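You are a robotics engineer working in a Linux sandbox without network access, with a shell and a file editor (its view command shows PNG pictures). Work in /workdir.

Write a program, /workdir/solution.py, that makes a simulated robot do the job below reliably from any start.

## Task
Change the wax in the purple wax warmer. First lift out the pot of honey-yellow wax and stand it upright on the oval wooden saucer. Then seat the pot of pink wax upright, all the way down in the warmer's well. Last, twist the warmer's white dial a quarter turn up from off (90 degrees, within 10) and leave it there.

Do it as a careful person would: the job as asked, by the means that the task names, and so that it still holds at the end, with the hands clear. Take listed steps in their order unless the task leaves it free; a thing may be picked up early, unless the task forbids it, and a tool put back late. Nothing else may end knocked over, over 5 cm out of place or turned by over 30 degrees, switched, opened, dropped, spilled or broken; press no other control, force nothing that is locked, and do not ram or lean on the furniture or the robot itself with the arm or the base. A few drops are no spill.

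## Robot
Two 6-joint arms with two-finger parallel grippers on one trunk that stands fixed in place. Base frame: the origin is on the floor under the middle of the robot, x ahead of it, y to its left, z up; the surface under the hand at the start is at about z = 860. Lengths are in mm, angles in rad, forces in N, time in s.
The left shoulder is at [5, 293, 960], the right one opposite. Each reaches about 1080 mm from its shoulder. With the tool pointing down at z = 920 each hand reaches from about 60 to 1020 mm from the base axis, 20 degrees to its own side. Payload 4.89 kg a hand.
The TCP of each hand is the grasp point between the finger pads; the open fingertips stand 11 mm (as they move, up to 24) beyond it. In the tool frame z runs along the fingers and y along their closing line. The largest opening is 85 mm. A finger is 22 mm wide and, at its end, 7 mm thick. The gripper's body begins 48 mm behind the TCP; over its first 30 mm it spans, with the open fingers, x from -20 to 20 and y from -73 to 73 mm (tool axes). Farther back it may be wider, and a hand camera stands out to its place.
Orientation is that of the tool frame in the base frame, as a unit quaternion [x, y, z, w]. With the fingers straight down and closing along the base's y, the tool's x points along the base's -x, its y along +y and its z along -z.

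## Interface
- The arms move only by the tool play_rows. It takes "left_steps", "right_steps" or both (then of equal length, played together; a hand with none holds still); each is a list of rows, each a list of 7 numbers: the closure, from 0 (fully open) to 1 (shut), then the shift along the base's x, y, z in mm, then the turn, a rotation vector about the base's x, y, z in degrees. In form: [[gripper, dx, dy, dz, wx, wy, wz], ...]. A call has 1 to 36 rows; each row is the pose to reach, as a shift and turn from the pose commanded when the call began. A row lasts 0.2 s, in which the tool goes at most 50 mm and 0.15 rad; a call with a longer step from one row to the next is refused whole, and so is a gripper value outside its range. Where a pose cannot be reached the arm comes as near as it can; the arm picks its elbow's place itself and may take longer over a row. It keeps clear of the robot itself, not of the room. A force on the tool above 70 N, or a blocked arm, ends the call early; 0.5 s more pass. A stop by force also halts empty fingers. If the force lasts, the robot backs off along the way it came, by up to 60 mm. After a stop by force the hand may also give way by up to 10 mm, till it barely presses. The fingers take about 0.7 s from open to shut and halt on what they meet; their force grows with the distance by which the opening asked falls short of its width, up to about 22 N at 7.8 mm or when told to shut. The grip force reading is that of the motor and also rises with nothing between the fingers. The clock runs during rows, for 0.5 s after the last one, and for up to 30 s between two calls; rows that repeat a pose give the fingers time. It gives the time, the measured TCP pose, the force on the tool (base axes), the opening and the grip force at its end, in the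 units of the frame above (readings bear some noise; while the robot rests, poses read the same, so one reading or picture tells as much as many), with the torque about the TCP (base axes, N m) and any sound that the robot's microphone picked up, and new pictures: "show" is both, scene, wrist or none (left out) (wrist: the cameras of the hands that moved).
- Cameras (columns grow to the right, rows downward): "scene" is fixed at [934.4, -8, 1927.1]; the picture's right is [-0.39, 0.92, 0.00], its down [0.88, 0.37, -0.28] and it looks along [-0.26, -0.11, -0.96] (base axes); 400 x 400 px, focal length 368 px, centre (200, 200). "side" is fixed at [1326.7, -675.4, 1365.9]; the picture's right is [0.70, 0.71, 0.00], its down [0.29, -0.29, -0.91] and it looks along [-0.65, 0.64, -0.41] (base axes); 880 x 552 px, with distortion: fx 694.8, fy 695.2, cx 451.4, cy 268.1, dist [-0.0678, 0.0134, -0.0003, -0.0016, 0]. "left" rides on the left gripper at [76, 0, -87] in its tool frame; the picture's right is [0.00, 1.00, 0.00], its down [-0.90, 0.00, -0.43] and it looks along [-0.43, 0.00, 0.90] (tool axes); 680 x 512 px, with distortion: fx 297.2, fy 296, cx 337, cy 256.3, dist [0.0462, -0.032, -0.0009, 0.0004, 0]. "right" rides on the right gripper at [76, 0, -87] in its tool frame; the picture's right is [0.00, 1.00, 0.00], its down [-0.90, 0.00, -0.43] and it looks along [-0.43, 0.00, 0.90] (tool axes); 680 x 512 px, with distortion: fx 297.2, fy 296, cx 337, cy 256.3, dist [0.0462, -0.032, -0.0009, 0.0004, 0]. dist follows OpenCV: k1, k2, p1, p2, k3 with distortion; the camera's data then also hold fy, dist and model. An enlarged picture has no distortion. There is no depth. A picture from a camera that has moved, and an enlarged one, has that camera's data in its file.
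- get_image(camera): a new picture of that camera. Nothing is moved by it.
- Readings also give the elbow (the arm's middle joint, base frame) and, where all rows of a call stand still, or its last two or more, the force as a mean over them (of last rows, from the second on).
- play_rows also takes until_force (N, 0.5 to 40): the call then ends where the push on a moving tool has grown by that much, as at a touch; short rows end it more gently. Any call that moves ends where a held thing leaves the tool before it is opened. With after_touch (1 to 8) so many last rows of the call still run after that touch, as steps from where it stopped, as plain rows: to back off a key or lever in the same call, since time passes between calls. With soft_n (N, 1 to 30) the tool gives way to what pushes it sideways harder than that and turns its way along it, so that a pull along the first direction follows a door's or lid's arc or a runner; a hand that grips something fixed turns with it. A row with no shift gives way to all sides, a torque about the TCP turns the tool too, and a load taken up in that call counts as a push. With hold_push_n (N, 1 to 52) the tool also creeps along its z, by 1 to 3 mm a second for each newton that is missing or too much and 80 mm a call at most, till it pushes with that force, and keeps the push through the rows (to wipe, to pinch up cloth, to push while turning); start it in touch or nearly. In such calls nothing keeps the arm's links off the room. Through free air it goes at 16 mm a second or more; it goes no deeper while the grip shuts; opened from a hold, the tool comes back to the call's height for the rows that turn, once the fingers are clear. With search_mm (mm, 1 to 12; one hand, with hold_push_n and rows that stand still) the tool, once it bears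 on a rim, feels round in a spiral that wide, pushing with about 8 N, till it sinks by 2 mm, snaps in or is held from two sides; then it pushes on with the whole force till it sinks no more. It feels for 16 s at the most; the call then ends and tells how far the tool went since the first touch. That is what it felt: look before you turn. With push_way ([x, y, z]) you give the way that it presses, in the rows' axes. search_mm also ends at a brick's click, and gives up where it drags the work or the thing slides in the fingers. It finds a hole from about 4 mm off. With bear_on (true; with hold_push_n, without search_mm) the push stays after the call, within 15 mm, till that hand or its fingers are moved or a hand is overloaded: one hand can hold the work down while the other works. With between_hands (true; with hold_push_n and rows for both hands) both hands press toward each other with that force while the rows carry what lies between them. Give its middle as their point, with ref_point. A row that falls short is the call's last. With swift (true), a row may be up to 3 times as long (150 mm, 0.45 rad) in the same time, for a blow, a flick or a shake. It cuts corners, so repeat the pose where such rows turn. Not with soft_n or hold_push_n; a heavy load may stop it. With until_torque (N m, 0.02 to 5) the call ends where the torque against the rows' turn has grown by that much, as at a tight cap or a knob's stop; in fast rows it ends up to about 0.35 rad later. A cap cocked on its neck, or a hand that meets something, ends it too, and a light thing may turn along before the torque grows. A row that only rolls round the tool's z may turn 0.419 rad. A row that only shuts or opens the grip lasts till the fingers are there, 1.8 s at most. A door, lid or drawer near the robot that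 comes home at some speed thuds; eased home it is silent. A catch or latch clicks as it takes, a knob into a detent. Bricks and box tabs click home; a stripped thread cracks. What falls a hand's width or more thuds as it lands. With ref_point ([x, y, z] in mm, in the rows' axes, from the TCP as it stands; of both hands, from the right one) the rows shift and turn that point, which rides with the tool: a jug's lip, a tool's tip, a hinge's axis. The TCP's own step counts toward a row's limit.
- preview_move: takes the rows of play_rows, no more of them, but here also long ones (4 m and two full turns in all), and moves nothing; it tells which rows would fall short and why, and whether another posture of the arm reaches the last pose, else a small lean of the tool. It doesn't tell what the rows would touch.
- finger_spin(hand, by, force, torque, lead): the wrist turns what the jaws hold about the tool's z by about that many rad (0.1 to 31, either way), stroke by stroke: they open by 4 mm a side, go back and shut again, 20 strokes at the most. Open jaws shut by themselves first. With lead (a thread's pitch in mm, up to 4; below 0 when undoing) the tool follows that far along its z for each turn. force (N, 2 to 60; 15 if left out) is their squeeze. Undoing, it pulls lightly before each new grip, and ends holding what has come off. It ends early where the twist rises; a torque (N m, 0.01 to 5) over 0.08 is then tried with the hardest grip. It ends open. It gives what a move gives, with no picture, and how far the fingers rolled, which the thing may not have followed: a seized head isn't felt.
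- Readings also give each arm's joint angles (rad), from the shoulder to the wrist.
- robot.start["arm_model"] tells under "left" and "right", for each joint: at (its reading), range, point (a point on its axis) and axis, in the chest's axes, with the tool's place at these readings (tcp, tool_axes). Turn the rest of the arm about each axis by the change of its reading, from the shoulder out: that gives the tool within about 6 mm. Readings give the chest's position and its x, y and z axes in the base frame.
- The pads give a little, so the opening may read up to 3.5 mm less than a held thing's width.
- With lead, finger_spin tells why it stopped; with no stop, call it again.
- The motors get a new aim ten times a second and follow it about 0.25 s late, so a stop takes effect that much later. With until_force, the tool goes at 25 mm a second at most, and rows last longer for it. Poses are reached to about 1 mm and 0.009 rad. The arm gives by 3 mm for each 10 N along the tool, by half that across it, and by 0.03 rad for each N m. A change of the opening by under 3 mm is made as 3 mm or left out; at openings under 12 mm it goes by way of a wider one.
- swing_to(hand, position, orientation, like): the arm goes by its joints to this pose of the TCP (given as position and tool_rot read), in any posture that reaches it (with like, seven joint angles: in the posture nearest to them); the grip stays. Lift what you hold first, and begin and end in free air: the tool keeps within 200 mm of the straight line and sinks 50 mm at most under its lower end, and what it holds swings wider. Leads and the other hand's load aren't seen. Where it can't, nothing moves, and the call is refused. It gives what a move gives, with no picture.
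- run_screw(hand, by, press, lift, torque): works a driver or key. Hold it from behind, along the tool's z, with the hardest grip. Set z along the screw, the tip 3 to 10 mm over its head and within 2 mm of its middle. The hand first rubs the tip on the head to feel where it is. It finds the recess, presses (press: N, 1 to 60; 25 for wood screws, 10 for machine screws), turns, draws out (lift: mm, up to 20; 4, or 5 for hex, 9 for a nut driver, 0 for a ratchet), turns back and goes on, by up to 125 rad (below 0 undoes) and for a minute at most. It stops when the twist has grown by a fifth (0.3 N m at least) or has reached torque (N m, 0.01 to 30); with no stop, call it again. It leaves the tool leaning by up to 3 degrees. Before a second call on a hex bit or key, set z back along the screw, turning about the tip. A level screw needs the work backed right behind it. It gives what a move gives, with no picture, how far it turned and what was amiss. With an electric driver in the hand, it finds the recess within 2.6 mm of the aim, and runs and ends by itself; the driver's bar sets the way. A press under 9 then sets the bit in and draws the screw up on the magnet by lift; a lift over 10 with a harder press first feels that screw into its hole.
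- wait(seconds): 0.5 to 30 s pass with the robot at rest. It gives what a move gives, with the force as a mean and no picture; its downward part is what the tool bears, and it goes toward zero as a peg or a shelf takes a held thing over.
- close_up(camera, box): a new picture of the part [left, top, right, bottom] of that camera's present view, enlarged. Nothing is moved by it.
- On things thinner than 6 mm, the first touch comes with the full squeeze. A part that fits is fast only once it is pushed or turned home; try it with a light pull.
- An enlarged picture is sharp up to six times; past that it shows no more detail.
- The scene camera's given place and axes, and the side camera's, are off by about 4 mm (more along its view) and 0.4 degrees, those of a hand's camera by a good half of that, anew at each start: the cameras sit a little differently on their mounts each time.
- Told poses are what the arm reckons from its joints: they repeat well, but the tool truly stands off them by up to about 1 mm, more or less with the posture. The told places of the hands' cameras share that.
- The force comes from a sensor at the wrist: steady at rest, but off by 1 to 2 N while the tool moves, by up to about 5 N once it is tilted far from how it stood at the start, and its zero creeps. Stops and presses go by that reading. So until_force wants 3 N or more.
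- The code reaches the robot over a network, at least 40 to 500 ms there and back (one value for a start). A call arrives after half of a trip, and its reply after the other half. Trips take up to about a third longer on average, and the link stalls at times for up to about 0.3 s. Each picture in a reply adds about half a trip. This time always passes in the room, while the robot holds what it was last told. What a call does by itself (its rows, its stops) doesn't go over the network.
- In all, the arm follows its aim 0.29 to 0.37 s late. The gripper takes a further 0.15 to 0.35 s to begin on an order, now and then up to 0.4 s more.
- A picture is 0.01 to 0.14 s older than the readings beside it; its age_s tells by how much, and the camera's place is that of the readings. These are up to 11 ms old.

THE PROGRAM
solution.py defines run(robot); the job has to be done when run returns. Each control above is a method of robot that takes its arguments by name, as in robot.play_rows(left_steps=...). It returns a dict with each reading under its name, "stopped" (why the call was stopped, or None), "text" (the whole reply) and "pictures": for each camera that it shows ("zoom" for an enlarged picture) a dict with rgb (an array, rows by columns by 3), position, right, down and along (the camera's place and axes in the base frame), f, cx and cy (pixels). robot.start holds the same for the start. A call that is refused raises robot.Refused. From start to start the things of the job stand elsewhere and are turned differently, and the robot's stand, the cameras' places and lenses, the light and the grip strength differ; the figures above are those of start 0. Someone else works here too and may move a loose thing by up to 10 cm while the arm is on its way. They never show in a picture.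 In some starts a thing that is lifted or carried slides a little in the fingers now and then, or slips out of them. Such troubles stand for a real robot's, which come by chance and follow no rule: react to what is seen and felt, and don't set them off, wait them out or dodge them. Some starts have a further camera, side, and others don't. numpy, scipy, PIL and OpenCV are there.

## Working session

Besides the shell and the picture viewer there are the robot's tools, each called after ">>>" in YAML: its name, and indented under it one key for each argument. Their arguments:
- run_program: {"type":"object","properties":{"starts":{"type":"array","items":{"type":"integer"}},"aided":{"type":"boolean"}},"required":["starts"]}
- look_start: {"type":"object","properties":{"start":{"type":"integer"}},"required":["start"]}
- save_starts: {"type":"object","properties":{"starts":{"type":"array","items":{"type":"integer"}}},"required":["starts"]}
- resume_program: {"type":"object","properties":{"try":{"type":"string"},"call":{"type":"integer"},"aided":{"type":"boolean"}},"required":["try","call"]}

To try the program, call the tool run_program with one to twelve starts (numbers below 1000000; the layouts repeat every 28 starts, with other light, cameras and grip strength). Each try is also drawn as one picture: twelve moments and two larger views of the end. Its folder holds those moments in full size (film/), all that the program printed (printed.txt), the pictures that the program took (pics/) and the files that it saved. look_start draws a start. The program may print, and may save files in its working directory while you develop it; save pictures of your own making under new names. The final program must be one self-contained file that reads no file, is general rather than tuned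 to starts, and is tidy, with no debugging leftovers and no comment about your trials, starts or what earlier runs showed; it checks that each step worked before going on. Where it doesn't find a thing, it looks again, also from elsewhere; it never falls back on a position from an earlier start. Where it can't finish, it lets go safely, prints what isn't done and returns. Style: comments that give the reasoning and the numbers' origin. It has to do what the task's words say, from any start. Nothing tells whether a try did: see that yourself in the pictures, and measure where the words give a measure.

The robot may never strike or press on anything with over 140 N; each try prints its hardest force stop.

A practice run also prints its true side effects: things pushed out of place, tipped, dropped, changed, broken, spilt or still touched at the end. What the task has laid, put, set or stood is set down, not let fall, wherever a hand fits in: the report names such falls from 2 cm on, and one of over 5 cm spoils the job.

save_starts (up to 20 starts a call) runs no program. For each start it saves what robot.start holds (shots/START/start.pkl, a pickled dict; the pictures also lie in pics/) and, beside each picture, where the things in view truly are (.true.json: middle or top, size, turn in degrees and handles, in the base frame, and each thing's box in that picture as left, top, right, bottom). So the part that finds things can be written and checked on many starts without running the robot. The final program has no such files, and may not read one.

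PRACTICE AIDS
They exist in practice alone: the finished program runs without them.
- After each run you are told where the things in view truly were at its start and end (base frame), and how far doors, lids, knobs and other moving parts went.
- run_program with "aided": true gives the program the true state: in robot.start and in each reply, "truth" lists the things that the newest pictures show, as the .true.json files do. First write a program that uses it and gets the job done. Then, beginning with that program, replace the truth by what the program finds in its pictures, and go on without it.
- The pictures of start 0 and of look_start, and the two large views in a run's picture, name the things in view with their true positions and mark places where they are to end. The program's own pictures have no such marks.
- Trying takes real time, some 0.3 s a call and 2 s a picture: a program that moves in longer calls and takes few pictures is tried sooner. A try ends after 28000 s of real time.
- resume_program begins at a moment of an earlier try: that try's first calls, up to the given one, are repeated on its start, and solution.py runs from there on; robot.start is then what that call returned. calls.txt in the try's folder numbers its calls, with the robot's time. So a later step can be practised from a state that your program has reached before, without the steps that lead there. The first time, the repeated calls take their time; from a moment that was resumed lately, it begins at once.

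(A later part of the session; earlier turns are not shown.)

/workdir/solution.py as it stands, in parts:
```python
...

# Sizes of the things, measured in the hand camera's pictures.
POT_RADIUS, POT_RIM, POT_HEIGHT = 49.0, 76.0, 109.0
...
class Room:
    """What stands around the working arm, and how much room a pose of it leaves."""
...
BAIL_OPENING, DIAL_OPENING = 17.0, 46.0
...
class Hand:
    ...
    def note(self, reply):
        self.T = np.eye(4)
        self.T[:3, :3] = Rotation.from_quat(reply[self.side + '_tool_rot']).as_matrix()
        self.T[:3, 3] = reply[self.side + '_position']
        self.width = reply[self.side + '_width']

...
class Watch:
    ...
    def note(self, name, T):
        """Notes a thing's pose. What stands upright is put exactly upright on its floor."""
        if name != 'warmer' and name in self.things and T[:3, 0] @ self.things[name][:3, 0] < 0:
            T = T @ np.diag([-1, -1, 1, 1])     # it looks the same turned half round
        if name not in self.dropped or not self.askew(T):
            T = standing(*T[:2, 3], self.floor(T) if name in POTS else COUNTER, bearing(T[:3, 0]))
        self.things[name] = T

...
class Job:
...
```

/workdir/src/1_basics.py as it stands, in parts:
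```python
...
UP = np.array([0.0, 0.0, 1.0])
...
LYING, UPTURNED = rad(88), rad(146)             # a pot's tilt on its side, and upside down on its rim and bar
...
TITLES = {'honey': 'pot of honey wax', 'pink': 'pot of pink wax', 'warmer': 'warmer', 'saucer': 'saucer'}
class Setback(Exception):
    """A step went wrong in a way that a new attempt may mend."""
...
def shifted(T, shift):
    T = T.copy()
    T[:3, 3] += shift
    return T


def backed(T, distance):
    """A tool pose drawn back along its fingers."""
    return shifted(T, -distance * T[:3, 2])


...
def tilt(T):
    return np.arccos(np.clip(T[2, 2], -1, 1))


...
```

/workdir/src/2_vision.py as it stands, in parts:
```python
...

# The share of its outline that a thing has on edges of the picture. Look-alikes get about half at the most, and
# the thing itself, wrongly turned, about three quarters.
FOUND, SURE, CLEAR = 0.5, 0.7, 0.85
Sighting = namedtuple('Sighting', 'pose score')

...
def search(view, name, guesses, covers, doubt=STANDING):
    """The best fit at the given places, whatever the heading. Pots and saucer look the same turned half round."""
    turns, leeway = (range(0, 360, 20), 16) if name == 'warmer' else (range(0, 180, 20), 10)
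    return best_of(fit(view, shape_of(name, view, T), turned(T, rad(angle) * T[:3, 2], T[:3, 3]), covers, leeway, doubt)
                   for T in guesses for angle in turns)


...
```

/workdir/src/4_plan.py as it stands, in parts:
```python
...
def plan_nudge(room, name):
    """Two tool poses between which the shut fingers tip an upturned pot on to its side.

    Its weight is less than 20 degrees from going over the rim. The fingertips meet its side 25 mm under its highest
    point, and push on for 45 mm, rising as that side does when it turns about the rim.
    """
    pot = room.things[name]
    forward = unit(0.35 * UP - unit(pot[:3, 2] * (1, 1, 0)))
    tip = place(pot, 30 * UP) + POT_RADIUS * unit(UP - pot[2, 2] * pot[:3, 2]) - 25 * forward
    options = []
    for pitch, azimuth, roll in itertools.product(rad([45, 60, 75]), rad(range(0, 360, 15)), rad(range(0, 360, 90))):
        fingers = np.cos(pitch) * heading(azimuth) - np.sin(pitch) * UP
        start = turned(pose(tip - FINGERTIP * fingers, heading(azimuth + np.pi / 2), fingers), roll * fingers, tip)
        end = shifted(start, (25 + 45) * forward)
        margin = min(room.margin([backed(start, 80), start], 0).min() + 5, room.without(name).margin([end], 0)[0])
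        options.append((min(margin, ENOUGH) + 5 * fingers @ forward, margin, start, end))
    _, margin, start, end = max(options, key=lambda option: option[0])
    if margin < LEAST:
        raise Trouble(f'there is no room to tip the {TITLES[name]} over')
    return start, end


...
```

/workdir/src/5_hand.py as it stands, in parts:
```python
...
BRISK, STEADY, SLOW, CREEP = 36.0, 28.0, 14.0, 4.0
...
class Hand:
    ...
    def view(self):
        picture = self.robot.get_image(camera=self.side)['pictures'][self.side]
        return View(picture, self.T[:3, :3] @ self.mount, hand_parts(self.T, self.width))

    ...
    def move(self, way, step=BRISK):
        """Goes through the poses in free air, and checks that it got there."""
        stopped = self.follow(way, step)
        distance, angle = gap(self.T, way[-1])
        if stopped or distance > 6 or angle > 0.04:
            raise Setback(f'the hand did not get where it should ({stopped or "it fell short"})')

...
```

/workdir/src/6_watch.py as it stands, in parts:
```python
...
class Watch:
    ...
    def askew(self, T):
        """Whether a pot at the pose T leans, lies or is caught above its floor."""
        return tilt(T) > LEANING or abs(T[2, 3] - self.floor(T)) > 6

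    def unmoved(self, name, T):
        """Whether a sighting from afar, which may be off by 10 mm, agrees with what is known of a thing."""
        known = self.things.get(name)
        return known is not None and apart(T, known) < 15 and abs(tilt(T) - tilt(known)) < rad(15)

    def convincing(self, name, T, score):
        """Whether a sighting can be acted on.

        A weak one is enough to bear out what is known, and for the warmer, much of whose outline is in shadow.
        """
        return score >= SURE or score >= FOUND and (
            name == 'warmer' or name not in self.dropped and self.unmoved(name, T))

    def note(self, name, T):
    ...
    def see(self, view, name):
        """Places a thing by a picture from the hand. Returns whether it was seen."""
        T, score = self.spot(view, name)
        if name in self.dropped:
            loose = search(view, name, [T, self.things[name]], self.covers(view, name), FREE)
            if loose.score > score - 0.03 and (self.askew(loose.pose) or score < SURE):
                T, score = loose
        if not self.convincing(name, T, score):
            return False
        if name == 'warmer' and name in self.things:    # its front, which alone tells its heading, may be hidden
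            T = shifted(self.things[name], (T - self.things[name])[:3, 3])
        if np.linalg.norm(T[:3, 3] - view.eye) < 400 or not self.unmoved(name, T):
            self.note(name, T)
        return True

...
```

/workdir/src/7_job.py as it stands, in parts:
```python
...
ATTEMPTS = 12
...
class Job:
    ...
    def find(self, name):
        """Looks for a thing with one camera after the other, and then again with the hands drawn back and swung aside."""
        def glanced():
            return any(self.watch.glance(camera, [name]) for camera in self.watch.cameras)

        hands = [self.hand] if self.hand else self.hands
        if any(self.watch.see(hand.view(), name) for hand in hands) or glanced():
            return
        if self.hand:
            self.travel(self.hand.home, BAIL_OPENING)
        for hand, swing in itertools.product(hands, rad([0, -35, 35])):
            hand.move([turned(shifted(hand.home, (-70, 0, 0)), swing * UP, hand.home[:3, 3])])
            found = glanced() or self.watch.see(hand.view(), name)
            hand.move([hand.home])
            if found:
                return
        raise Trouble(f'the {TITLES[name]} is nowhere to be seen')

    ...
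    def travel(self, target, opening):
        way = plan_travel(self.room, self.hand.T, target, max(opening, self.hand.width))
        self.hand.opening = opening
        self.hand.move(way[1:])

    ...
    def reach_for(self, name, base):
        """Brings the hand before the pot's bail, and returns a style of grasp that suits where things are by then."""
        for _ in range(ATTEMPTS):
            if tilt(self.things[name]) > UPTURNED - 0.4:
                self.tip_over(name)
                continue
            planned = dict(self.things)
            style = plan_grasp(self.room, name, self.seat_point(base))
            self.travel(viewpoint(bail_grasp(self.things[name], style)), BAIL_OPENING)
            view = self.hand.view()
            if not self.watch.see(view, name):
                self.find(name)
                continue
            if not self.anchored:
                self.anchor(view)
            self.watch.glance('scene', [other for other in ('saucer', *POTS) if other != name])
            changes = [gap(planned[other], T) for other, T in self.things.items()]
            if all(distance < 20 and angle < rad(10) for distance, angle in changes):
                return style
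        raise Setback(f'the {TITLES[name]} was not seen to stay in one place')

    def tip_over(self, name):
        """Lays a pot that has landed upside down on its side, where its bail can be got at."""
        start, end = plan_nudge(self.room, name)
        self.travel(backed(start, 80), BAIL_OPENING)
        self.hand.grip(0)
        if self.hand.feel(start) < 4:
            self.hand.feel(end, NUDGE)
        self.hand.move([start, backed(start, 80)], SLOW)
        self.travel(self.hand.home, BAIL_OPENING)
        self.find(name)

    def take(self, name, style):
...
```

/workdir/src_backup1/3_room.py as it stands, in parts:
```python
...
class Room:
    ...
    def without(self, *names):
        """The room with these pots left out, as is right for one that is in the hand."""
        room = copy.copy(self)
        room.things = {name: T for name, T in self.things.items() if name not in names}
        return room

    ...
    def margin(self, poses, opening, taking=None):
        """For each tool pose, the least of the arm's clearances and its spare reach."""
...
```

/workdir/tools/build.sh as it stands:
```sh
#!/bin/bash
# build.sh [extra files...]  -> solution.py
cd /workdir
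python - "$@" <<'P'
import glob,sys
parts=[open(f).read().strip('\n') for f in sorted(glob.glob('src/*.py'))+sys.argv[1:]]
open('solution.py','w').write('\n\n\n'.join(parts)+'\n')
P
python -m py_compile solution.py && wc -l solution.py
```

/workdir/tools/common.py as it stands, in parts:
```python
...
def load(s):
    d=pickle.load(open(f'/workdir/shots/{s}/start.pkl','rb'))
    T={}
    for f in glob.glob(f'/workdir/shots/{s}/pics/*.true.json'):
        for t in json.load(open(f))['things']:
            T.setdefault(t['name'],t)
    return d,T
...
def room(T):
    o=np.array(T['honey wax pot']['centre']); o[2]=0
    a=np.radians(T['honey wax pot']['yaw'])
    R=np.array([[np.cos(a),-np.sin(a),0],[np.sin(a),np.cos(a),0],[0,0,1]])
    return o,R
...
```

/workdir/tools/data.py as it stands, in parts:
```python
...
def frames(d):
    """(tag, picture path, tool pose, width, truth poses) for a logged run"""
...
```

>>> run_program:
  starts: [81,83,74]
  aided: true

```text
start 81: the program ran to its end; ended at 46 s after 27 calls; force stops 0; side effects: wax pot honey tipped; wax pot honey was dropped, not set down; picture: runs/014_start81/film.png
truly, at the start (base frame, mm): honey wax pot middle [1032.0, -113.0, 948.0], turned -45.0 degrees; soap saucer middle [535.0, -215.0, 864.0], turned -149.0 degrees; rose wax pot middle [853.0, -479.0, 915.0], turned 21.0 degrees; wax warmer well top [1032.0, -113.0, 894.0], turned -45.0 degrees; wax warmer dial middle [966.0, -180.0, 898.0], turned to 0.0 degrees (shut 0.0, open 180.0); skin care fridge door middle [620.0, 138.0, 991.0], turned to 0.0 degrees (shut 0.0, open 110.0); clay mask jar cap middle [601.0, -7.0, 902.0], turned -45.0 degrees; jade face stone middle [535.0, 61.0, 864.0], turned -30.0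 degrees; clay mask jar middle [601.0, -7.0, 882.0], turned -45.0 degrees; eye gel jar middle [672.0, 247.0, 1010.0], turned -45.0 degrees; serum bottle middle [728.0, 191.0, 1030.0], turned -45.0 degrees; skin care fridge middle [704.0, 223.0, 995.0], turned -45.0 degrees
truly, at the end (base frame, mm): honey wax pot middle [782.0, -223.0, 904.0], turned -83.0 degrees; soap saucer middle [535.0, -215.0, 864.0], turned -149.0 degrees; rose wax pot middle [853.0, -479.0, 915.0], turned 21.0 degrees; wax warmer well top [1032.0, -113.0, 894.0], turned -45.0 degrees; wax warmer dial middle [966.0, -180.0, 898.0], turned to 0.0 degrees (shut 0.0, open 180.0); skin care fridge door middle [620.0, 138.0, 991.0], turned to 0.0 degrees (shut 0.0, open 110.0); clay mask jar cap middle [601.0, -7.0, 902.0], turned -45.0 degrees; jade face stone middle [535.0, 61.0, 864.0], turned -30.0 degrees; clay mask jar middle [601.0, -7.0, 882.0], turned -45.0 degrees; lipstick middle [1067.0, -30.0, 1304.0], turned 0.0 degrees; lipstick cap middle [1067.0, -30.0, 1321.0], turned 0.0 degrees; eye gel jar middle [672.0, 247.0, 1010.0], turned -45.0 degrees; serum bottle middle [728.0, 191.0, 1030.0], turned -45.0 degrees; facial steamer nozzle middle [821.0, -13.0, 1044.0], turned to 0.2 degrees (shut -25.0, open 20.0); nail remover bottle middle [1038.0, 23.0, 1337.0], turned -40.0 degrees; nail polish bottle middle [1148.0, -60.0, 1290.0], turned 22.0 degrees
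truly, parts that move: wax warmer dial turns from 0 (shut) to 180 (open) degrees: 0 at the start, 0 to 0 on the way, 0 at the end; skin care fridge door turns from 0 (shut) to 110 (open) degrees: 0 at the start, 0 to 0 on the way, 0 at the end; facial steamer nozzle turns from -25 (shut) to 20 (open) degrees: 0.2 at the start, 0.2 to 0.2 on the way, 0.2 at the end; facial steamer switch turns from -11 (shut) to 11 (open) degrees: -11 at the start, -11 to -11 on the way, -11 at the end
  DROP honey 102
  truth honey wax pot [782.0, -223.0, 904.0] tilt 146
Trying again: the pot of honey wax slipped out of the fingers.
Giving up: there is no room to move the pot of honey wax.
Not done: stand the pot of honey wax on the saucer.
Not done: seat the pot of pink wax in the warmer.
Not done: turn the dial a quarter turn up.

start 83: the program ran to its end; ended at 144 s after 76 calls; force stops 0; side effects: none; picture: runs/014_start83/film.png
truly, at the start (base frame, mm): honey wax pot middle [997.0, -148.0, 948.0], turned -45.0 degrees; soap saucer middle [464.0, -168.0, 864.0], turned 47.0 degrees; rose wax pot middle [746.0, -383.0, 915.0], turned -59.0 degrees; wax warmer well top [997.0, -148.0, 894.0], turned -45.0 degrees; wax warmer dial middle [931.0, -215.0, 898.0], turned to 0.0 degrees (shut 0.0, open 180.0); skin care fridge door middle [584.0, 103.0, 991.0], turned to 0.0 degrees (shut 0.0, open 110.0); clay mask jar cap middle [566.0, -42.0, 902.0], turned -45.0 degrees; jade face stone middle [500.0, 26.0, 864.0], turned -30.0 degrees; clay mask jar middle [566.0, -42.0, 882.0], turned -45.0 degrees; skin care fridge middle [668.0, 187.0, 995.0], turned -45.0 degrees; facial steamer nozzle middle [786.0, -49.0, 1044.0], turned to 0.2 degrees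 (shut -25.0, open 20.0); filling cup middle [693.0, -141.0, 903.0], turned -45.0 degrees; jewellery chest bottom drawer middle [743.0, 263.0, 1285.0], slid to 0.0 (shut 0.0, open 90.0); facial steamer switch middle [763.0, -26.0, 902.0], turned to -11.0 degrees (shut -11.0, open 11.0); jewellery chest middle drawer middle [743.0, 263.0, 1327.0], slid to 0.0 (shut 0.0, open 90.0); jewellery chest middle [746.0, 265.0, 1335.0], turned -45.0 degrees
truly, at the end (base frame, mm): honey wax pot middle [463.0, -167.0, 924.0], turned -95.0 degrees; soap saucer middle [464.0, -168.0, 864.0], turned 47.0 degrees; rose wax pot middle [997.0, -148.0, 949.0], turned -57.0 degrees; wax warmer well top [997.0, -149.0, 894.0], turned -44.0 degrees; wax warmer dial middle [931.0, -216.0, 898.0], turned to 90.4 degrees (shut 0.0, open 180.0); skin care fridge door middle [584.0, 103.0, 991.0], turned to 0.0 degrees (shut 0.0, open 110.0); clay mask jar cap middle [566.0, -42.0, 902.0], turned -45.0 degrees; jade face stone middle [500.0, 26.0, 864.0], turned -30.0 degrees; clay mask jar middle [566.0, -42.0, 882.0], turned -45.0 degrees; skin care fridge middle [668.0, 187.0, 995.0], turned -45.0 degrees; facial steamer nozzle middle [786.0, -49.0, 1044.0], turned to 0.2 degrees (shut -25.0, open 20.0); filling cup middle [693.0, -141.0, 903.0], turned -45.0 degrees; jewellery chest bottom drawer middle [743.0, 263.0, 1285.0], slid to 0.0 (shut 0.0, open 90.0); facial steamer switch middle [763.0, -26.0, 902.0], turned to -11.0 degrees (shut -11.0, open 11.0); jewellery chest middle drawer middle [743.0, 263.0, 1327.0], slid to 0.0 (shut 0.0, open 90.0); jewellery chest middle [746.0, 265.0, 1335.0], turned -45.0 degrees
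truly, parts that move: wax warmer dial turns from 0 (shut) to 180 (open) degrees: 0 at the start, 0 to 90.4 on the way, 90.4 at the end; skin care fridge door turns from 0 (shut) to 110 (open) degrees: 0 at the start, 0 to 0 on the way, 0 at the end; facial steamer nozzle turns from -25 (shut) to 20 (open) degrees: 0.2 at the start, 0.2 to 0.2 on the way, 0.2 at the end; jewellery chest bottom drawer slides from 0 (shut) to 90 (open) mm: 0 at the start, 0 to 0 on the way, 0 at the end; facial steamer switch turns from -11 (shut) to 11 (open) degrees: -11 at the start, -11 to -11 on the way, -11 at the end; jewellery chest middle drawer slides from 0 (shut) to 90 (open) mm: 0 at the start, 0 to 0 on the way, 0 at the end; night mask tube flip top turns from 0 (shut) to 150 (open) degrees: -0 at the start, -0 to -0 on the way, -0 at the end; nail remover flip top turns from 0 (shut) to 150 (open) degrees: -0 at the start, -0 to -0 on the way, -0 at the end
  DROP honey 34
  truth honey wax pot [1013.0, -146.0, 991.0] tilt 33
Trying again: the pot of honey wax slipped out of the fingers.
  truth honey wax pot [995.0, -141.0, 1047.0] tilt 21
Done: stand the pot of honey wax on the saucer.
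Done: seat the pot of pink wax in the warmer.
Done: turn the dial a quarter turn up.

start 74: the program ran to its end; ended at 174 s after 93 calls; force stops 0; side effects: none; picture: runs/014_start74/film.png
truly, at the start (base frame, mm): honey wax pot middle [997.0, -148.0, 948.0], turned -45.0 degrees; soap saucer middle [405.0, -185.0, 864.0], turned 63.0 degrees; rose wax pot middle [756.0, -487.0, 915.0], turned 17.0 degrees; wax warmer well top [997.0, -148.0, 894.0], turned -45.0 degrees; wax warmer dial middle [931.0, -215.0, 898.0], turned to 0.0 degrees (shut 0.0, open 180.0); skin care fridge door middle [584.0, 103.0, 991.0], turned to 0.0 degrees (shut 0.0, open 110.0); clay mask jar cap middle [566.0, -42.0, 902.0], turned -45.0 degrees; skin care fridge middle [668.0, 187.0, 995.0], turned -45.0 degrees; jade face stone middle [500.0, 26.0, 864.0], turned -30.0 degrees; clay mask jar middle [566.0, -42.0, 882.0], turned -45.0 degrees; facial steamer nozzle middle [786.0, -49.0, 1044.0], turned to 0.2 degrees (shut -25.0, open 20.0); jewellery chest bottom drawer middle [743.0, 263.0, 1285.0], slid to 0.0 (shut 0.0, open 90.0); jewellery chest middle drawer middle [743.0, 263.0, 1327.0], slid to 0.0 (shut 0.0, open 90.0); jewellery chest middle [746.0, 265.0, 1335.0], turned -45.0 degrees; face wash bottle middle [841.0, 141.0, 1342.0], turned -46.0 degrees; filling cup middle [693.0, -141.0, 903.0], turned -45.0 degrees
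truly, at the end (base frame, mm): honey wax pot middle [404.0, -185.0, 924.0], turned 1.0 degrees; soap saucer middle [405.0, -185.0, 864.0], turned 63.0 degrees; rose wax pot middle [997.0, -149.0, 949.0], turned 17.0 degrees; wax warmer well top [997.0, -149.0, 894.0], turned -45.0 degrees; wax warmer dial middle [930.0, -215.0, 898.0], turned to 89.7 degrees (shut 0.0, open 180.0); skin care fridge door middle [584.0, 103.0, 991.0], turned to 0.0 degrees (shut 0.0, open 110.0); clay mask jar cap middle [566.0, -42.0, 902.0], turned -45.0 degrees; skin care fridge middle [668.0, 187.0, 995.0], turned -45.0 degrees; jade face stone middle [500.0, 26.0, 864.0], turned -30.0 degrees; clay mask jar middle [566.0, -42.0, 882.0], turned -45.0 degrees; facial steamer nozzle middle [786.0, -49.0, 1044.0], turned to 0.2 degrees (shut -25.0, open 20.0); jewellery chest bottom drawer middle [743.0, 263.0, 1285.0], slid to 0.0 (shut 0.0, open 90.0); jewellery chest middle drawer middle [743.0, 263.0, 1327.0], slid to 0.0 (shut 0.0, open 90.0); jewellery chest middle [746.0, 265.0, 1335.0], turned -45.0 degrees; face wash bottle middle [841.0, 141.0, 1342.0], turned -46.0 degrees; filling cup middle [693.0, -141.0, 903.0], turned -45.0 degrees
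truly, parts that move: wax warmer dial turns from 0 (shut) to 180 (open) degrees: 0 at the start, 0 to 89.7 on the way, 89.7 at the end; skin care fridge door turns from 0 (shut) to 110 (open) degrees: 0 at the start, 0 to 0 on the way, 0 at the end; facial steamer nozzle turns from -25 (shut) to 20 (open) degrees: 0.2 at the start, 0.2 to 0.2 on the way, 0.2 at the end; jewellery chest bottom drawer slides from 0 (shut) to 90 (open) mm: 0 at the start, 0 to 0 on the way, 0 at the end; jewellery chest middle drawer slides from 0 (shut) to 90 (open) mm: 0 at the start, 0 to 0 on the way, 0 at the end; facial steamer switch turns from -11 (shut) to 11 (open) degrees: -11 at the start, -11 to -11 on the way, -11 at the end; night mask tube flip top turns from 0 (shut) to 150 (open) degrees: -0 at the start, -0 to -0 on the way, -0 at the end
Done: stand the pot of honey wax on the saucer.
Trying again: the pot of pink wax slipped out of the fingers.
Trying again: the pot of pink wax is no longer where it was.
  DROP pink 116
Trying again: the pot of pink wax slipped out of the fingers.
Done: seat the pot of pink wax in the warmer.
Done: turn the dial a quarter turn up.
```

```bash
cd /workdir; grep -n "DROP" -A260 runs/014_start81/log.txt | cut -c1-190 | grep -v "search  \|plan_travel\|view #" | head -50
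```

```text
42:   DROP honey 101.63935522030665 [ 940.1 -155.7  988. ] y137 t0.0
43-   TRUTH drop honey wax pot [782.0, -223.0, 904.0] yaw -83.0 tilt 146 [831.0, 978.0]
44-   TRUTH drop rose wax pot [853.0, -479.0, 915.0] yaw 21.0 tilt 0 [860.0, 969.0]
45- !! carry Setback('the pot of honey wax slipped out of the fingers')
46-LET_GO
47-RELEASE
48-   t21.8 n2 [ 922.4 -175.1 1112.5] err 0.3 0.002 w16.7 F[4.1, -1.4, 2.3] 
49-   t24.9 n12 [ 878.6 -262.7 1203. ] err 0.6 0.002 w16.7 F[3.7, -1.8, 1.5] 
50-FIND honey
53-  fallen_pot    honey s0.22 [ 923.7 -106.8  965.2] y85 t1.6 (3.1s)
54-  spot honey s0.22 [ 923.7 -106.8  965.2] y85 t1.6 (3.3s)
56-  see honey False [ 920.6 -177.1  860. ] y136 t0.0 (3.5s)
58-  fallen_pot    honey s0.64 [791.6  96.8 950. ] y62 t146.0 (5.9s)
59-  spot honey s0.64 [791.6  96.8 950. ] y62 t146.0 (6.1s)
61-  zoom_in honey False [ 920.6 -177.1  860. ] y136 t0.0 (0.1s)
63-  fallen_pot    honey s0.59 [ 970.  -177.   916.9] y-76 t77.9 (6.1s)
64-  spot honey s0.59 [ 970.  -177.   916.9] y-76 t77.9 (6.3s)
66-  zoom_in honey True [ 928.8 -201.7  916.9] y123 t75.1 (0.1s)
67-FIND saucer
70-  spot saucer s0.00 [ 539.2 -212.9  860. ] y32 t0.0 (0.0s)
71-  see saucer False [ 539.2 -212.9  860. ] y32 t0.0 (0.0s)
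72-  spot saucer s1.00 [ 538.7 -213.4  860. ] y33 t0.0 (0.0s)
73-REACH_FOR honey saucer
74- !! reach_for Trouble('there is no room to move the pot of honey wax')
75-LET_GO
76-RELEASE
77-   t45.6 n12 [ 834.8 -350.5 1292.4] err 0.6 0.000 w16.7 F[3.4, -1.6, 1.7] 
```

View /workdir/runs/014_start81/film.png

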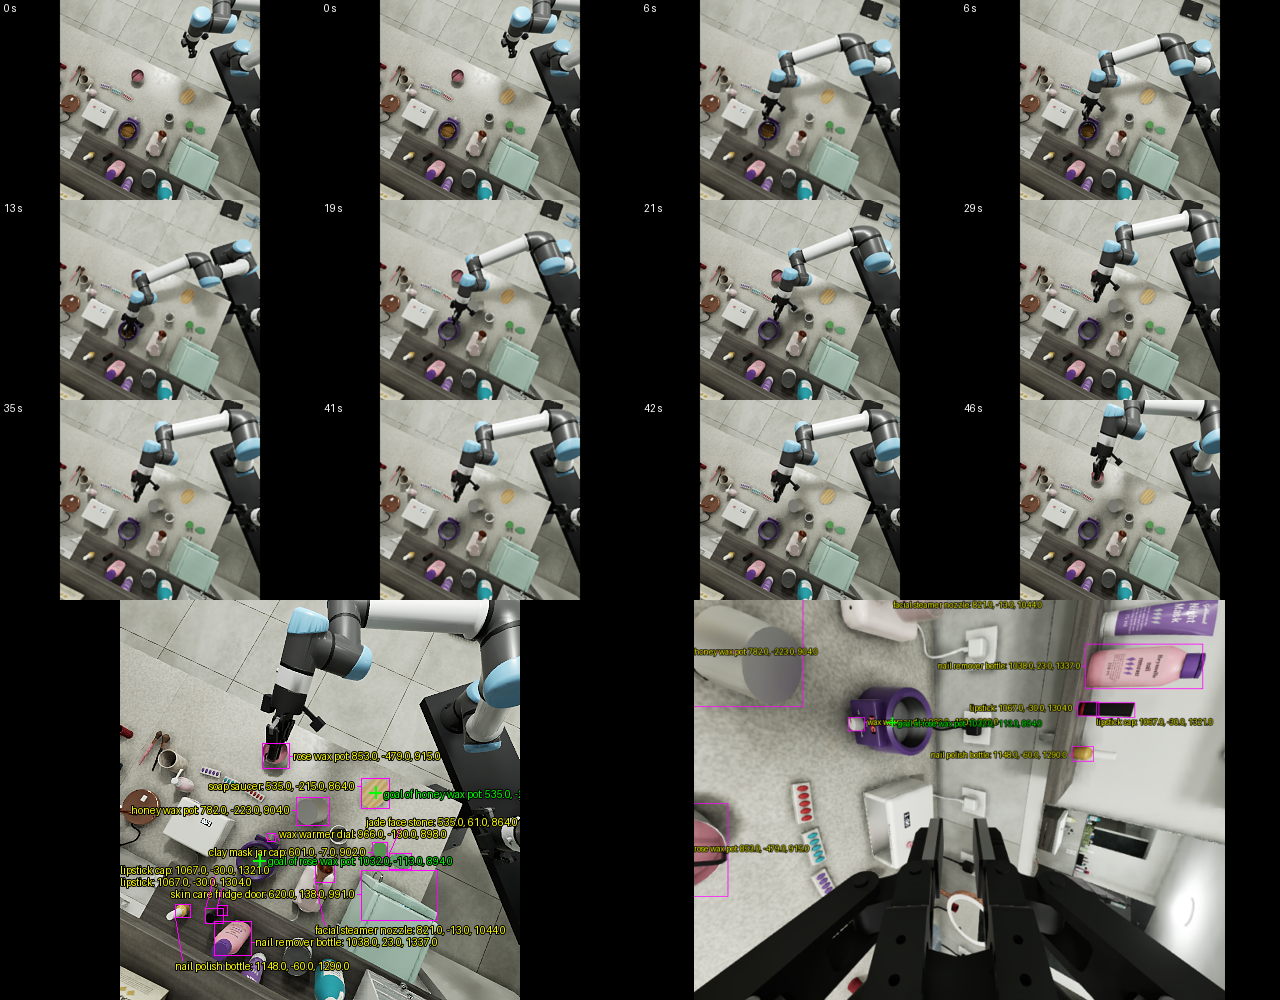

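```bash
cd /workdir; cat > /tmp/t11.py <<'E'
import re,glob,numpy as np
rows=[]
for d in sorted(glob.glob('/workdir/runs/01[1-4]_start*')):
    log=open(d+'/log.txt').read()
    if 'DROP' not in log: continue
    part=log[log.index('DROP'):]; name=part.split()[1]
    m=re.search(r'TRUTH drop %s wax pot \[(.*?)\] yaw \S+ tilt (\d+)'%('rose' if name=='pink' else 'honey'),part); c=np.array(eval(m[1])); tt=int(m[2])
    cut=[part.find(k) for k in ('CARRY','TIP_OVER','see_held') if part.find(k)>0]
    part=part[:min(cut)] if cut else part
    L=part.split('\n')
    for i,l in enumerate(L):
        m=re.match(r'  (zoom_in|see) %s (\w+)'%name,l)
        if m:
            q=re.search(r's(\d\.\d\d) \[(.*?)\] y\S+ t(\S+)',L[i-1])
            if q:
                p=np.array(q[2].split(),float); e=np.linalg.norm(p-c)
                rows.append((m[1],float(q[1]),abs(e-54.5)<12 and abs(float(q[3])-tt)<14,d[-11:],tt,float(q[3])))
for k in ('zoom_in','see'):
    print(k,'true',sorted(r[1] for r in rows if r[0]==k and r[2] and r[4]>4)); print(k,'false',sorted((r[1],r[5]) for r in rows if r[0]==k and not r[2] and r[1]>.55))
E
python /tmp/t11.py
```

```text
zoom_in true [0.88, 0.93, 0.96, 0.99]
zoom_in false [(0.56, 150.0), (0.6, 141.9), (0.61, 90.7), (0.65, 85.5), (0.68, 48.8), (0.68, 161.0), (0.76, 75.1), (0.96, 89.3)]
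see true [0.84, 0.88, 0.88, 0.9, 0.9, 0.91, 0.91, 0.92, 0.92, 0.93, 0.93, 0.93, 0.94, 0.94, 0.95, 0.96, 0.96, 0.96, 0.96]
see false [(0.56, 8.6), (0.56, 35.4), (0.57, 55.2), (0.57, 57.4), (0.59, 46.8), (0.6, 5.6), (0.61, 16.9), (0.62, 29.9), (0.62, 30.4), (0.62, 44.7), (0.62, 45.2), (0.65, 29.0), (0.69, 89.8), (0.7, 0.3), (0.72, 0.3), (0.74, 2.5), (0.74, 14.6), (0.75, 14.3), (0.76, 0.3), (0.76, 1.1), (0.76, 1.3), (0.76, 1.9), (0.76, 2.2), (0.76, 14.3), (0.76, 14.4), (0.76, 14.8), (0.77, 13.1), (0.77, 14.2), (0.77, 14.2), (0.77, 14.3), (0.77, 14.3), (0.77, 14.5), (0.77, 14.6), (0.77, 14.8), (0.77, 14.9), (0.78, 0.1), (0.78, 0.3), (0.78, 0.5), (0.78, 0.7), (0.78, 3.7), (0.78, 14.2), (0.78, 14.5), (0.78, 14.5), (0.78, 14.5), (0.78, 14.6), (0.78, 14.6), (0.78, 14.6), (0.78, 14.6), (0.78, 14.6), (0.78, 14.7), (0.78, 14.7), (0.78, 14.8), (0.78, 14.8), (0.78, 14.8), (0.78, 14.9), (0.79, 14.2), (0.79, 14.4), (0.79, 14.4), (0.79, 14.6), (0.79, 14.6), (0.79, 14.6), (0.79, 14.7), (0.79, 14.7), (0.79, 14.7), (0.79, 14.7), (0.79, 14.7), (0.79, 14.7), (0.8, 2.9), (0.8, 14.3), (0.8, 14.5), (0.8, 14.5), (0.8, 14.6), (0.8, 14.7), (0.8, 14.8), (0.8, 14.8), (0.81, 2.5), (0.81, 2.8), (0.81, 3.0), (0.81, 3.6), (0.81, 14.4), (0.81, 14.5), (0.81, 14.5), (0.81, 14.6), (0.81, 14.6), (0.82, 15.0), (0.85, 2.3), (0.85, 3.6), (0.86, 88.7), (0.87, 0.6), (0.9, 88.9), (0.91, 88.9), (0.92, 1.1), (0.93, 0.1)]
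```

```bash
cd /workdir; python - <<'E'
def sub(p,a,b):
    s=open(p).read(); assert s.count(a)==1,(p,a,s.count(a)); open(p,'w').write(s.replace(a,b))
V,W,J,P,H='src/2_vision.py','src/6_watch.py','src/7_job.py','src/4_plan.py','src/5_hand.py'
sub(V,'''# The share of its outline that a thing has on edges of the picture. Look-alikes get about half at the most, and
# the thing itself, wrongly turned, about three quarters.
FOUND, SURE, CLEAR = 0.5, 0.7, 0.85
''','''# The share of its outline that a thing has on edges of the picture. Look-alikes get about half at the most. The
# thing itself, wrongly turned, gets about three quarters, and so may a chance fit of a pot that is free to lean.
FOUND, SURE, SURE_ASKEW, CLEAR = 0.5, 0.7, 0.8, 0.85
''')
sub(W,'''        return score >= SURE or score >= FOUND and (
            name == 'warmer' or name not in self.dropped and self.unmoved(name, T))
''','''        if name in self.dropped:
            return score >= SURE and (score >= SURE_ASKEW or not self.askew(T))
        return score >= SURE or score >= FOUND and (name == 'warmer' or self.unmoved(name, T))
''')
sub(J,'''        if any(self.watch.see(hand.view(), name) for hand in hands) or glanced():
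            return
''','''        if any(self.watch.see(hand.view(), name) for hand in hands):
            return
        if name not in self.watch.dropped and glanced():    # a dropped pot is told by changes, so the arm must leave
            return
''')
E
tools/build.sh tools/log.py tools/drop.py tools/plan_one.py
```

```text
1513 solution.py
```

>>> run_program:
  starts: [81]
  aided: true

```text
start 81: the program ran to its end; ended at 176 s after 89 calls; force stops 0; side effects: none; picture: runs/015_start81/film.png
truly, at the start (base frame, mm): honey wax pot middle [1032.0, -113.0, 948.0], turned -45.0 degrees; soap saucer middle [535.0, -215.0, 864.0], turned -149.0 degrees; rose wax pot middle [853.0, -479.0, 915.0], turned 21.0 degrees; wax warmer well top [1032.0, -113.0, 894.0], turned -45.0 degrees; wax warmer dial middle [966.0, -180.0, 898.0], turned to 0.0 degrees (shut 0.0, open 180.0); skin care fridge door middle [620.0, 138.0, 991.0], turned to 0.0 degrees (shut 0.0, open 110.0); clay mask jar cap middle [601.0, -7.0, 902.0], turned -45.0 degrees; jade face stone middle [535.0, 61.0, 864.0], turned -30.0 degrees; clay mask jar middle [601.0, -7.0, 882.0], turned -45.0 degrees; eye gel jar middle [672.0, 247.0, 1010.0], turned -45.0 degrees; serum bottle middle [728.0, 191.0, 1030.0], turned -45.0 degrees; skin care fridge middle [704.0, 223.0, 995.0], turned -45.0 degrees
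truly, at the end (base frame, mm): honey wax pot middle [535.0, -214.0, 924.0], turned -14.0 degrees; soap saucer middle [535.0, -215.0, 864.0], turned -149.0 degrees; rose wax pot middle [1033.0, -113.0, 949.0], turned 112.0 degrees; wax warmer well top [1032.0, -113.0, 894.0], turned -45.0 degrees; wax warmer dial middle [966.0, -180.0, 898.0], turned to 89.6 degrees (shut 0.0, open 180.0); skin care fridge door middle [620.0, 138.0, 991.0], turned to 0.0 degrees (shut 0.0, open 110.0); clay mask jar cap middle [601.0, -7.0, 902.0], turned -45.0 degrees; jade face stone middle [535.0, 61.0, 864.0], turned -30.0 degrees; clay mask jar middle [601.0, -7.0, 882.0], turned -45.0 degrees; eye gel jar middle [672.0, 247.0, 1010.0], turned -45.0 degrees; serum bottle middle [728.0, 191.0, 1030.0], turned -45.0 degrees; skin care fridge middle [704.0, 223.0, 995.0], turned -45.0 degrees
truly, parts that move: wax warmer dial turns from 0 (shut) to 180 (open) degrees: 0 at the start, 0 to 89.6 on the way, 89.6 at the end; skin care fridge door turns from 0 (shut) to 110 (open) degrees: 0 at the start, 0 to 0 on the way, 0 at the end; facial steamer nozzle turns from -25 (shut) to 20 (open) degrees: 0.2 at the start, 0.2 to 0.2 on the way, 0.2 at the end; facial steamer switch turns from -11 (shut) to 11 (open) degrees: -11 at the start, -11 to -11 on the way, -11 at the end; make-up chest top drawer slides from 0 (shut) to 540 (open) mm: 0 at the start, 0 to 0 on the way, 0 at the end; night mask tube flip top turns from 0 (shut) to 150 (open) degrees: -0 at the start, -0 to -0 on the way, -0 at the end
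  DROP honey 102
  truth honey wax pot [815.0, -160.0, 908.0] tilt 88
Trying again: the pot of honey wax slipped out of the fingers.
Trying again: the pot of honey wax is no longer where it was.
  truth honey wax pot [857.0, -170.0, 1047.0] tilt 60
Done: stand the pot of honey wax on the saucer.
Done: seat the pot of pink wax in the warmer.
Done: turn the dial a quarter turn up.
```

```bash
cd /workdir; ls tools shots | head -70 | tr '\n' ' '; head -24 runs/013_start81/calls.txt | cut -c1-150; head -24 runs/014_start81/calls.txt | cut -c1-150 | tail -9
```

```text
shots: 0 1 10 11 12 13 14 15 16 17 18 19 2 20 21 22 23 24 25 26 27 28 29 3 30 31 32 33 34 35 36 37 38 39 4 5 6 7 8 9  tools: build.sh common.py data.py drop.py dv.py log.py m.py mont.py ov.py plan_many.py plan_one.py sv.py tab.py tp.py 1 0.5 s get_image
2 0.8 s close_up
3 1.1 s close_up
4 1.3 s close_up
5 1.7 s close_up
6 6.4 s play_rows
7 6.5 s get_image
8 6.6 s get_image
9 8.6 s play_rows
10 8.7 s get_image
11 10.2 s play_rows
12 13.8 s play_rows
13 15.3 s play_rows
14 17.9 s play_rows
15 19.8 s play_rows
16 20.9 s play_rows
17 20.9 s get_image
18 22.1 s play_rows
19 25.2 s play_rows
20 25.3 s get_image
21 29.2 s get_image
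22 35.9 s close_up
23 36.0 s get_image
24 43.1 s close_up
16 20.6 s play_rows
17 20.6 s get_image
18 21.8 s play_rows
19 24.9 s play_rows
20 24.9 s get_image
21 28.5 s get_image
22 34.7 s close_up
23 34.9 s get_image
24 41.3 s close_up
```

>>> save_starts:
  starts: [81]

```text
shots/81: start.pkl, pics/000_scene.true.json, pics/000_right.true.json, pics/000_left.true.json, pics/000_side.true.json
```

```bash
cd /workdir; cat > tools/mkresume.py <<'E'
# mkresume.py START RUN FRAME NAME -> tools/resume.py (dev only)
import sys,pickle,base64,zlib,json
S,run,n,name=sys.argv[1:5]
st=pickle.load(open(f'/workdir/shots/{S}/start.pkl','rb')); st.pop('truth',None); st['pictures'].pop('side',None)
import numpy as np
for p in st['pictures'].values(): p['rgb']=(p['rgb'].shape,p['rgb'].astype('uint8').tobytes())
def plain(x):
    if isinstance(x,dict): return {k:plain(v) for k,v in x.items()}
    if isinstance(x,np.ndarray): return x.tolist()
    return x
blob=base64.b64encode(zlib.compress(pickle.dumps(plain(st)))).decode()
things=json.load(open(f'/workdir/runs/{run}/frames.json'))[int(n)]['things']
open('/workdir/tools/resume.py','w').write(f'''
import pickle as _pk, base64 as _b64, zlib as _zl
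_run=run
def run(robot):
    st=_pk.loads(_zl.decompress(_b64.b64decode({blob!r})))
    for p in st['pictures'].values(): p['rgb']=np.frombuffer(p['rgb'][1],np.uint8).reshape(p['rgb'][0])
    now=robot.start
    class R:
        start=st
        def __getattr__(s,k): return getattr(robot,k)
    def survey(self):
        self.things.update({{k:np.array(v) for k,v in {things!r}.items()}})
        idle,self.hand=self.hands; self.hand.note(now); self.hand.opening=BAIL_OPENING
        self.room=Room(self.things,self.hand.arm,idle.arm,idle.T); self.anchored=True
        self.watch.dropped.add({name!r}); self.find({name!r})
    Job.survey=survey
    _run(R())
''')
E
python tools/mkresume.py 81 013_start81 2 honey; tools/build.sh tools/log.py tools/resume.py; ls -la solution.py
```

```text
1478 solution.py
-rw-r--r-- 1 agent agent 2347097 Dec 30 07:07 solution.py
```

>>> resume_program:
  try: "013_start81"
  call: 19
  aided: true

```text
start 81: the program ran to its end; ended at 4892 s after 1625 calls; force stops 0; side effects: wax pot honey tipped; wax pot honey was dropped, not set down; picture: runs/017_start81/film.png
truly, at the start (base frame, mm): honey wax pot middle [1032.0, -113.0, 948.0], turned -45.0 degrees; soap saucer middle [535.0, -215.0, 864.0], turned -149.0 degrees; rose wax pot middle [853.0, -479.0, 915.0], turned 21.0 degrees; wax warmer well top [1032.0, -113.0, 894.0], turned -45.0 degrees; wax warmer dial middle [966.0, -180.0, 898.0], turned to 0.0 degrees (shut 0.0, open 180.0); skin care fridge door middle [620.0, 138.0, 991.0], turned to 0.0 degrees (shut 0.0, open 110.0); clay mask jar cap middle [601.0, -7.0, 902.0], turned -45.0 degrees; jade face stone middle [535.0, 61.0, 864.0], turned -30.0 degrees; clay mask jar middle [601.0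, -7.0, 882.0], turned -45.0 degrees; eye gel jar middle [672.0, 247.0, 1010.0], turned -45.0 degrees; serum bottle middle [728.0, 191.0, 1030.0], turned -45.0 degrees; skin care fridge middle [704.0, 223.0, 995.0], turned -45.0 degrees
truly, at the end (base frame, mm): honey wax pot middle [820.0, -236.0, 904.0], turned -80.0 degrees; soap saucer middle [535.0, -215.0, 864.0], turned -149.0 degrees; rose wax pot middle [853.0, -479.0, 915.0], turned 21.0 degrees; wax warmer well top [1032.0, -113.0, 894.0], turned -45.0 degrees; wax warmer dial middle [966.0, -180.0, 898.0], turned to 0.0 degrees (shut 0.0, open 180.0); skin care fridge door middle [620.0, 138.0, 991.0], turned to 0.0 degrees (shut 0.0, open 110.0); clay mask jar cap middle [601.0, -7.0, 902.0], turned -45.0 degrees; jade face stone middle [535.0, 61.0, 864.0], turned -30.0 degrees; clay mask jar middle [601.0, -7.0, 882.0], turned -45.0 degrees; eye gel jar middle [672.0, 247.0, 1010.0], turned -45.0 degrees; serum bottle middle [728.0, 191.0, 1030.0], turned -45.0 degrees; skin care fridge middle [704.0, 223.0, 995.0], turned -45.0 degrees
truly, parts that move: wax warmer dial turns from 0 (shut) to 180 (open) degrees: 0 at the start, 0 to 0 on the way, 0 at the end; skin care fridge door turns from 0 (shut) to 110 (open) degrees: 0 at the start, 0 to 0 on the way, 0 at the end; facial steamer nozzle turns from -25 (shut) to 20 (open) degrees: 0.2 at the start, 0.2 to 0.2 on the way, 0.2 at the end; facial steamer switch turns from -11 (shut) to 11 (open) degrees: -11 at the start, -11 to -11 on the way, -11 at the end
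Trying again: the pot of honey wax was not seen to stay in one place.
Trying again: the pot of honey wax was not seen to stay in one place.
Trying again: the pot of honey wax was not seen to stay in one place.
Trying again: the pot of honey wax was not seen to stay in one place.
Trying again: the pot of honey wax was not seen to stay in one place.
Trying again: the pot of honey wax was not seen to stay in one place.
Trying again: the pot of honey wax was not seen to stay in one place.
Trying again: the pot of honey wax was not seen to stay in one place.
Trying again: the pot of honey wax was not seen to stay in one place.
Trying again: the pot of honey wax was not seen to stay in one place.
Trying again: the pot of honey wax was not seen to stay in one place.
Trying again: the pot of honey wax was not seen to stay in one place.
Giving up: it went wrong 12 times.
Not done: stand the pot of honey wax on the saucer.
Not done: seat the pot of pink wax in the warmer.
Not done: turn the dial a quarter turn up.
```

```bash
cd /workdir; ls runs | tail -4; cut -c1-200 runs/017_start81/log.txt | grep -v "search  \|plan_travel\|view #" | head -50; ls runs/017_start81/pics | head -30 | tr '\n' ' '
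```

```text
014_start81
014_start83
015_start81
017_start81
FIND honey
  fallen_pot    honey s0.26 [ 880.8 -111.6  950.8] y-152 t22.6 (3.2s)
  spot honey s0.26 [ 880.8 -111.6  950.8] y-152 t22.6 (3.5s)
  see honey False [ 921.1 -177.5  860. ] y-43 t0.0 (3.7s)
   t32.8 n14 [ 500.9 -459.4 1147.9] err 0.2 0.006 w16.7 F[0.2, 0.4, 0.1] 
   t34.3 n4 [ 431.1 -459.4 1147.2] err 0.6 0.006 w16.7 F[0.4, 0.1, 0.2] 
  fallen_pot    honey s0.98 [ 841.2 -231.8  942.6] y-65 t146.2 (5.3s)
  spot honey s0.98 [ 841.2 -231.8  942.6] y-65 t146.2 (5.5s)
  zoom_in honey True [ 841.4 -232.4  942.6] y-83 t145.8 (0.1s)
   t41.5 n4 [ 501.2 -459.3 1148. ] err 0.5 0.004 w16.7 F[-0.1, 0.0, 0.3] 
REACH_FOR honey saucer
TIP_OVER honey
   t46.5 n19 [ 692.9 -276.  1011. ] err 0.5 0.007 w16.7 F[3.3, -1.1, 2.6] 
   t48.2 n2 [ 692.8 -276.  1010.9] err 0.1 0.000 w0.0 F[3.2, -1.1, 2.6] 
   t53.5 n23 [ 747.3 -261.7  954.4] err 0.7 0.004 w0.0 F[3.1, -0.9, 2.4] 
   t58.2 n20 [ 811.  -241.2  979.7] err 2.5 0.005 w0.0 F[2.0, -1.4, 7.1] 
   t61.5 n13 [ 693.5 -276.2 1008.2] err 2.5 0.007 w0.0 F[3.7, -0.6, 1.9] 
   t66.0 n19 [ 500.7 -459.7 1147.2] err 0.5 0.006 w16.7 F[0.5, 0.1, 0.1] 
FIND honey
  fallen_pot    honey s0.45 [ 479.  -279.4  882.8] y-120 t79.6 (3.5s)
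  spot honey s0.45 [ 479.  -279.4  882.8] y-120 t79.6 (3.6s)
  see honey False [ 841.4 -232.4  942.6] y-83 t145.8 (3.7s)
   t71.1 n3 [ 501.2 -459.5 1148.3] err 0.7 0.007 w16.7 F[0.2, 0.0, 0.0] 
   t72.6 n4 [ 430.5 -458.8 1147.1] err 1.0 0.008 w16.7 F[0.4, 0.2, 0.1] 
  spot honey s0.98 [ 847.3 -229.5  942.6] y-84 t145.8 (0.0s)
   t74.3 n4 [ 501.  -459.6 1148. ] err 0.4 0.007 w16.7 F[-0.3, 0.2, 0.4] 
TIP_OVER honey
   t79.1 n19 [ 693.1 -276.6 1010.6] err 0.6 0.001 w16.7 F[2.9, -0.9, 2.4] 
   t80.7 n2 [ 693.1 -276.8 1010.4] err 0.3 0.003 w0.0 F[2.8, -1.2, 2.5] 
   t86.0 n23 [ 747.9 -261.2  954.1] err 0.2 0.004 w0.0 F[2.9, -0.5, 2.3] 
   t90.7 n20 [ 810.7 -240.9  979.8] err 2.6 0.009 w0.0 F[1.9, -1.5, 6.9] 
   t94.0 n13 [ 693.3 -275.7 1007.8] err 2.9 0.007 w0.0 F[3.3, -0.8, 1.7] 
   t98.5 n19 [ 500.6 -459.3 1147.9] err 0.3 0.010 w16.7 F[0.5, 0.2, -0.6] 
FIND honey
  fallen_pot    honey s0.45 [ 471.2 -321.1  918. ] y-36 t94.2 (3.9s)
  spot honey s0.45 [ 471.2 -321.1  918. ] y-36 t94.2 (4.0s)
  see honey False [ 841.4 -232.4  942.6] y-83 t145.8 (4.2s)
   t104.1 n3 [ 500.7 -460.4 1147.8] err 0.9 0.007 w16.7 F[0.1, 0.3, 0.1] 
   t105.6 n4 [ 430.9 -458.8 1147.5] err 0.7 0.005 w16.7 F[0.4, 0.4, 0.3] 
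  spot honey s0.98 [ 847.3 -229.6  942.6] y-84 t145.8 (0.0s)
   t107.2 n4 [ 500.8 -459.7 1147.6] err 0.2 0.009 w16.7 F[-0.1, 0.0, 0.1] 
TIP_OVER honey
   t112.2 n19 [ 693.1 -276.  1010.6] err 0.1 0.005 w16.7 F[3.0, -1.3, 2.5] 
   t113.7 n2 [ 693.1 -276.3 1010.6] err 0.3 0.000 w0.0 F[3.0, -1.1, 2.5] 
   t119.0 n23 [ 747.8 -261.1  954.6] err 0.6 0.005 w0.0 F[3.1, -0.9, 2.6] 
   t123.7 n20 [ 810.6 -241.6  979.8] err 2.6 0.004 w0.0 F[2.1, -1.3, 7.4] 
   t127.0 n13 [ 693.6 -275.7 1007.4] err 3.3 0.006 w0.0 F[3.6, -0.8, 2.1] 
   t131.5 n19 [ 500.6 -460.1 1148. ] err 0.7 0.003 w16.7 F[0.5, 0.3, 0.2] 
FIND honey
  fallen_pot    honey s0.55 [ 511.2 -258.   894.7] y-13 t92.7 (3.3s)
025_right.json 025_right.png 029_scene.json 029_scene.png 030_zoom.json 030_zoom.png 042_right.json 042_right.png 046_scene.json 046_scene.png 057_right.json 057_right.png 061_scene.json 061_scene.png 072_right.json 072_right.png 076_scene.json 076_scene.png 086_right.json 086_right.png 090_scene.json 090_scene.png 1002_right.json 1002_right.png 1005_scene.json 1005_scene.png 1008_right.json 1008_right.png 1009_right.json 1009_right.png 
```

```bash
cd /workdir; python - <<'E'
def sub(p,a,b):
    s=open(p).read(); assert s.count(a)==1,(p,a,s.count(a)); open(p,'w').write(s.replace(a,b))
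V,W,J,P,H='src/2_vision.py','src/6_watch.py','src/7_job.py','src/4_plan.py','src/5_hand.py'
sub(J,'''        for _ in range(ATTEMPTS):
            if tilt(self.things[name]) > UPTURNED - 0.4:
                self.tip_over(name)
                continue
            planned''','''        for _ in range(4):
            if self.upturned(name):
                self.tip_over(name)
            planned''')
sub(J,'''    def tip_over(self, name):
''','''    def upturned(self, name):
        return tilt(self.things[name]) > (LYING + UPTURNED) / 2

    def tip_over(self, name):
''')
sub(J,'''        self.hand.move([start, backed(start, 80)], SLOW)
        self.travel(self.hand.home, BAIL_OPENING)
        self.find(name)
''','''        self.hand.move([shifted(self.hand.T, 50 * UP)], SLOW)       # drawn back, the fingers could drag it along
        self.travel(self.hand.home, BAIL_OPENING)
        self.find(name)
        if self.upturned(name):
            raise Setback(f'the {TITLES[name]} is still upside down')
''')
sub(J,'''        for _ in range(ATTEMPTS):
            lean, roll''','''        for _ in range(8):      # two or three strokes do it, and the rest are for mending
            lean, roll''')
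sub(P,'''        margin = min(room.margin([backed(start, 80), start], 0).min() + 5, room.without(name).margin([end], 0)[0])
''','''        margin = min(room.margin([backed(start, 80), start], 0).min(),
                     room.without(name).margin([end, shifted(end, 50 * UP)], 0).min())
''')
E
echo "ATTEMPTS = 2" > /tmp/few.py; tools/build.sh tools/log.py tools/resume.py /tmp/few.py
```

```text
1486 solution.py
```

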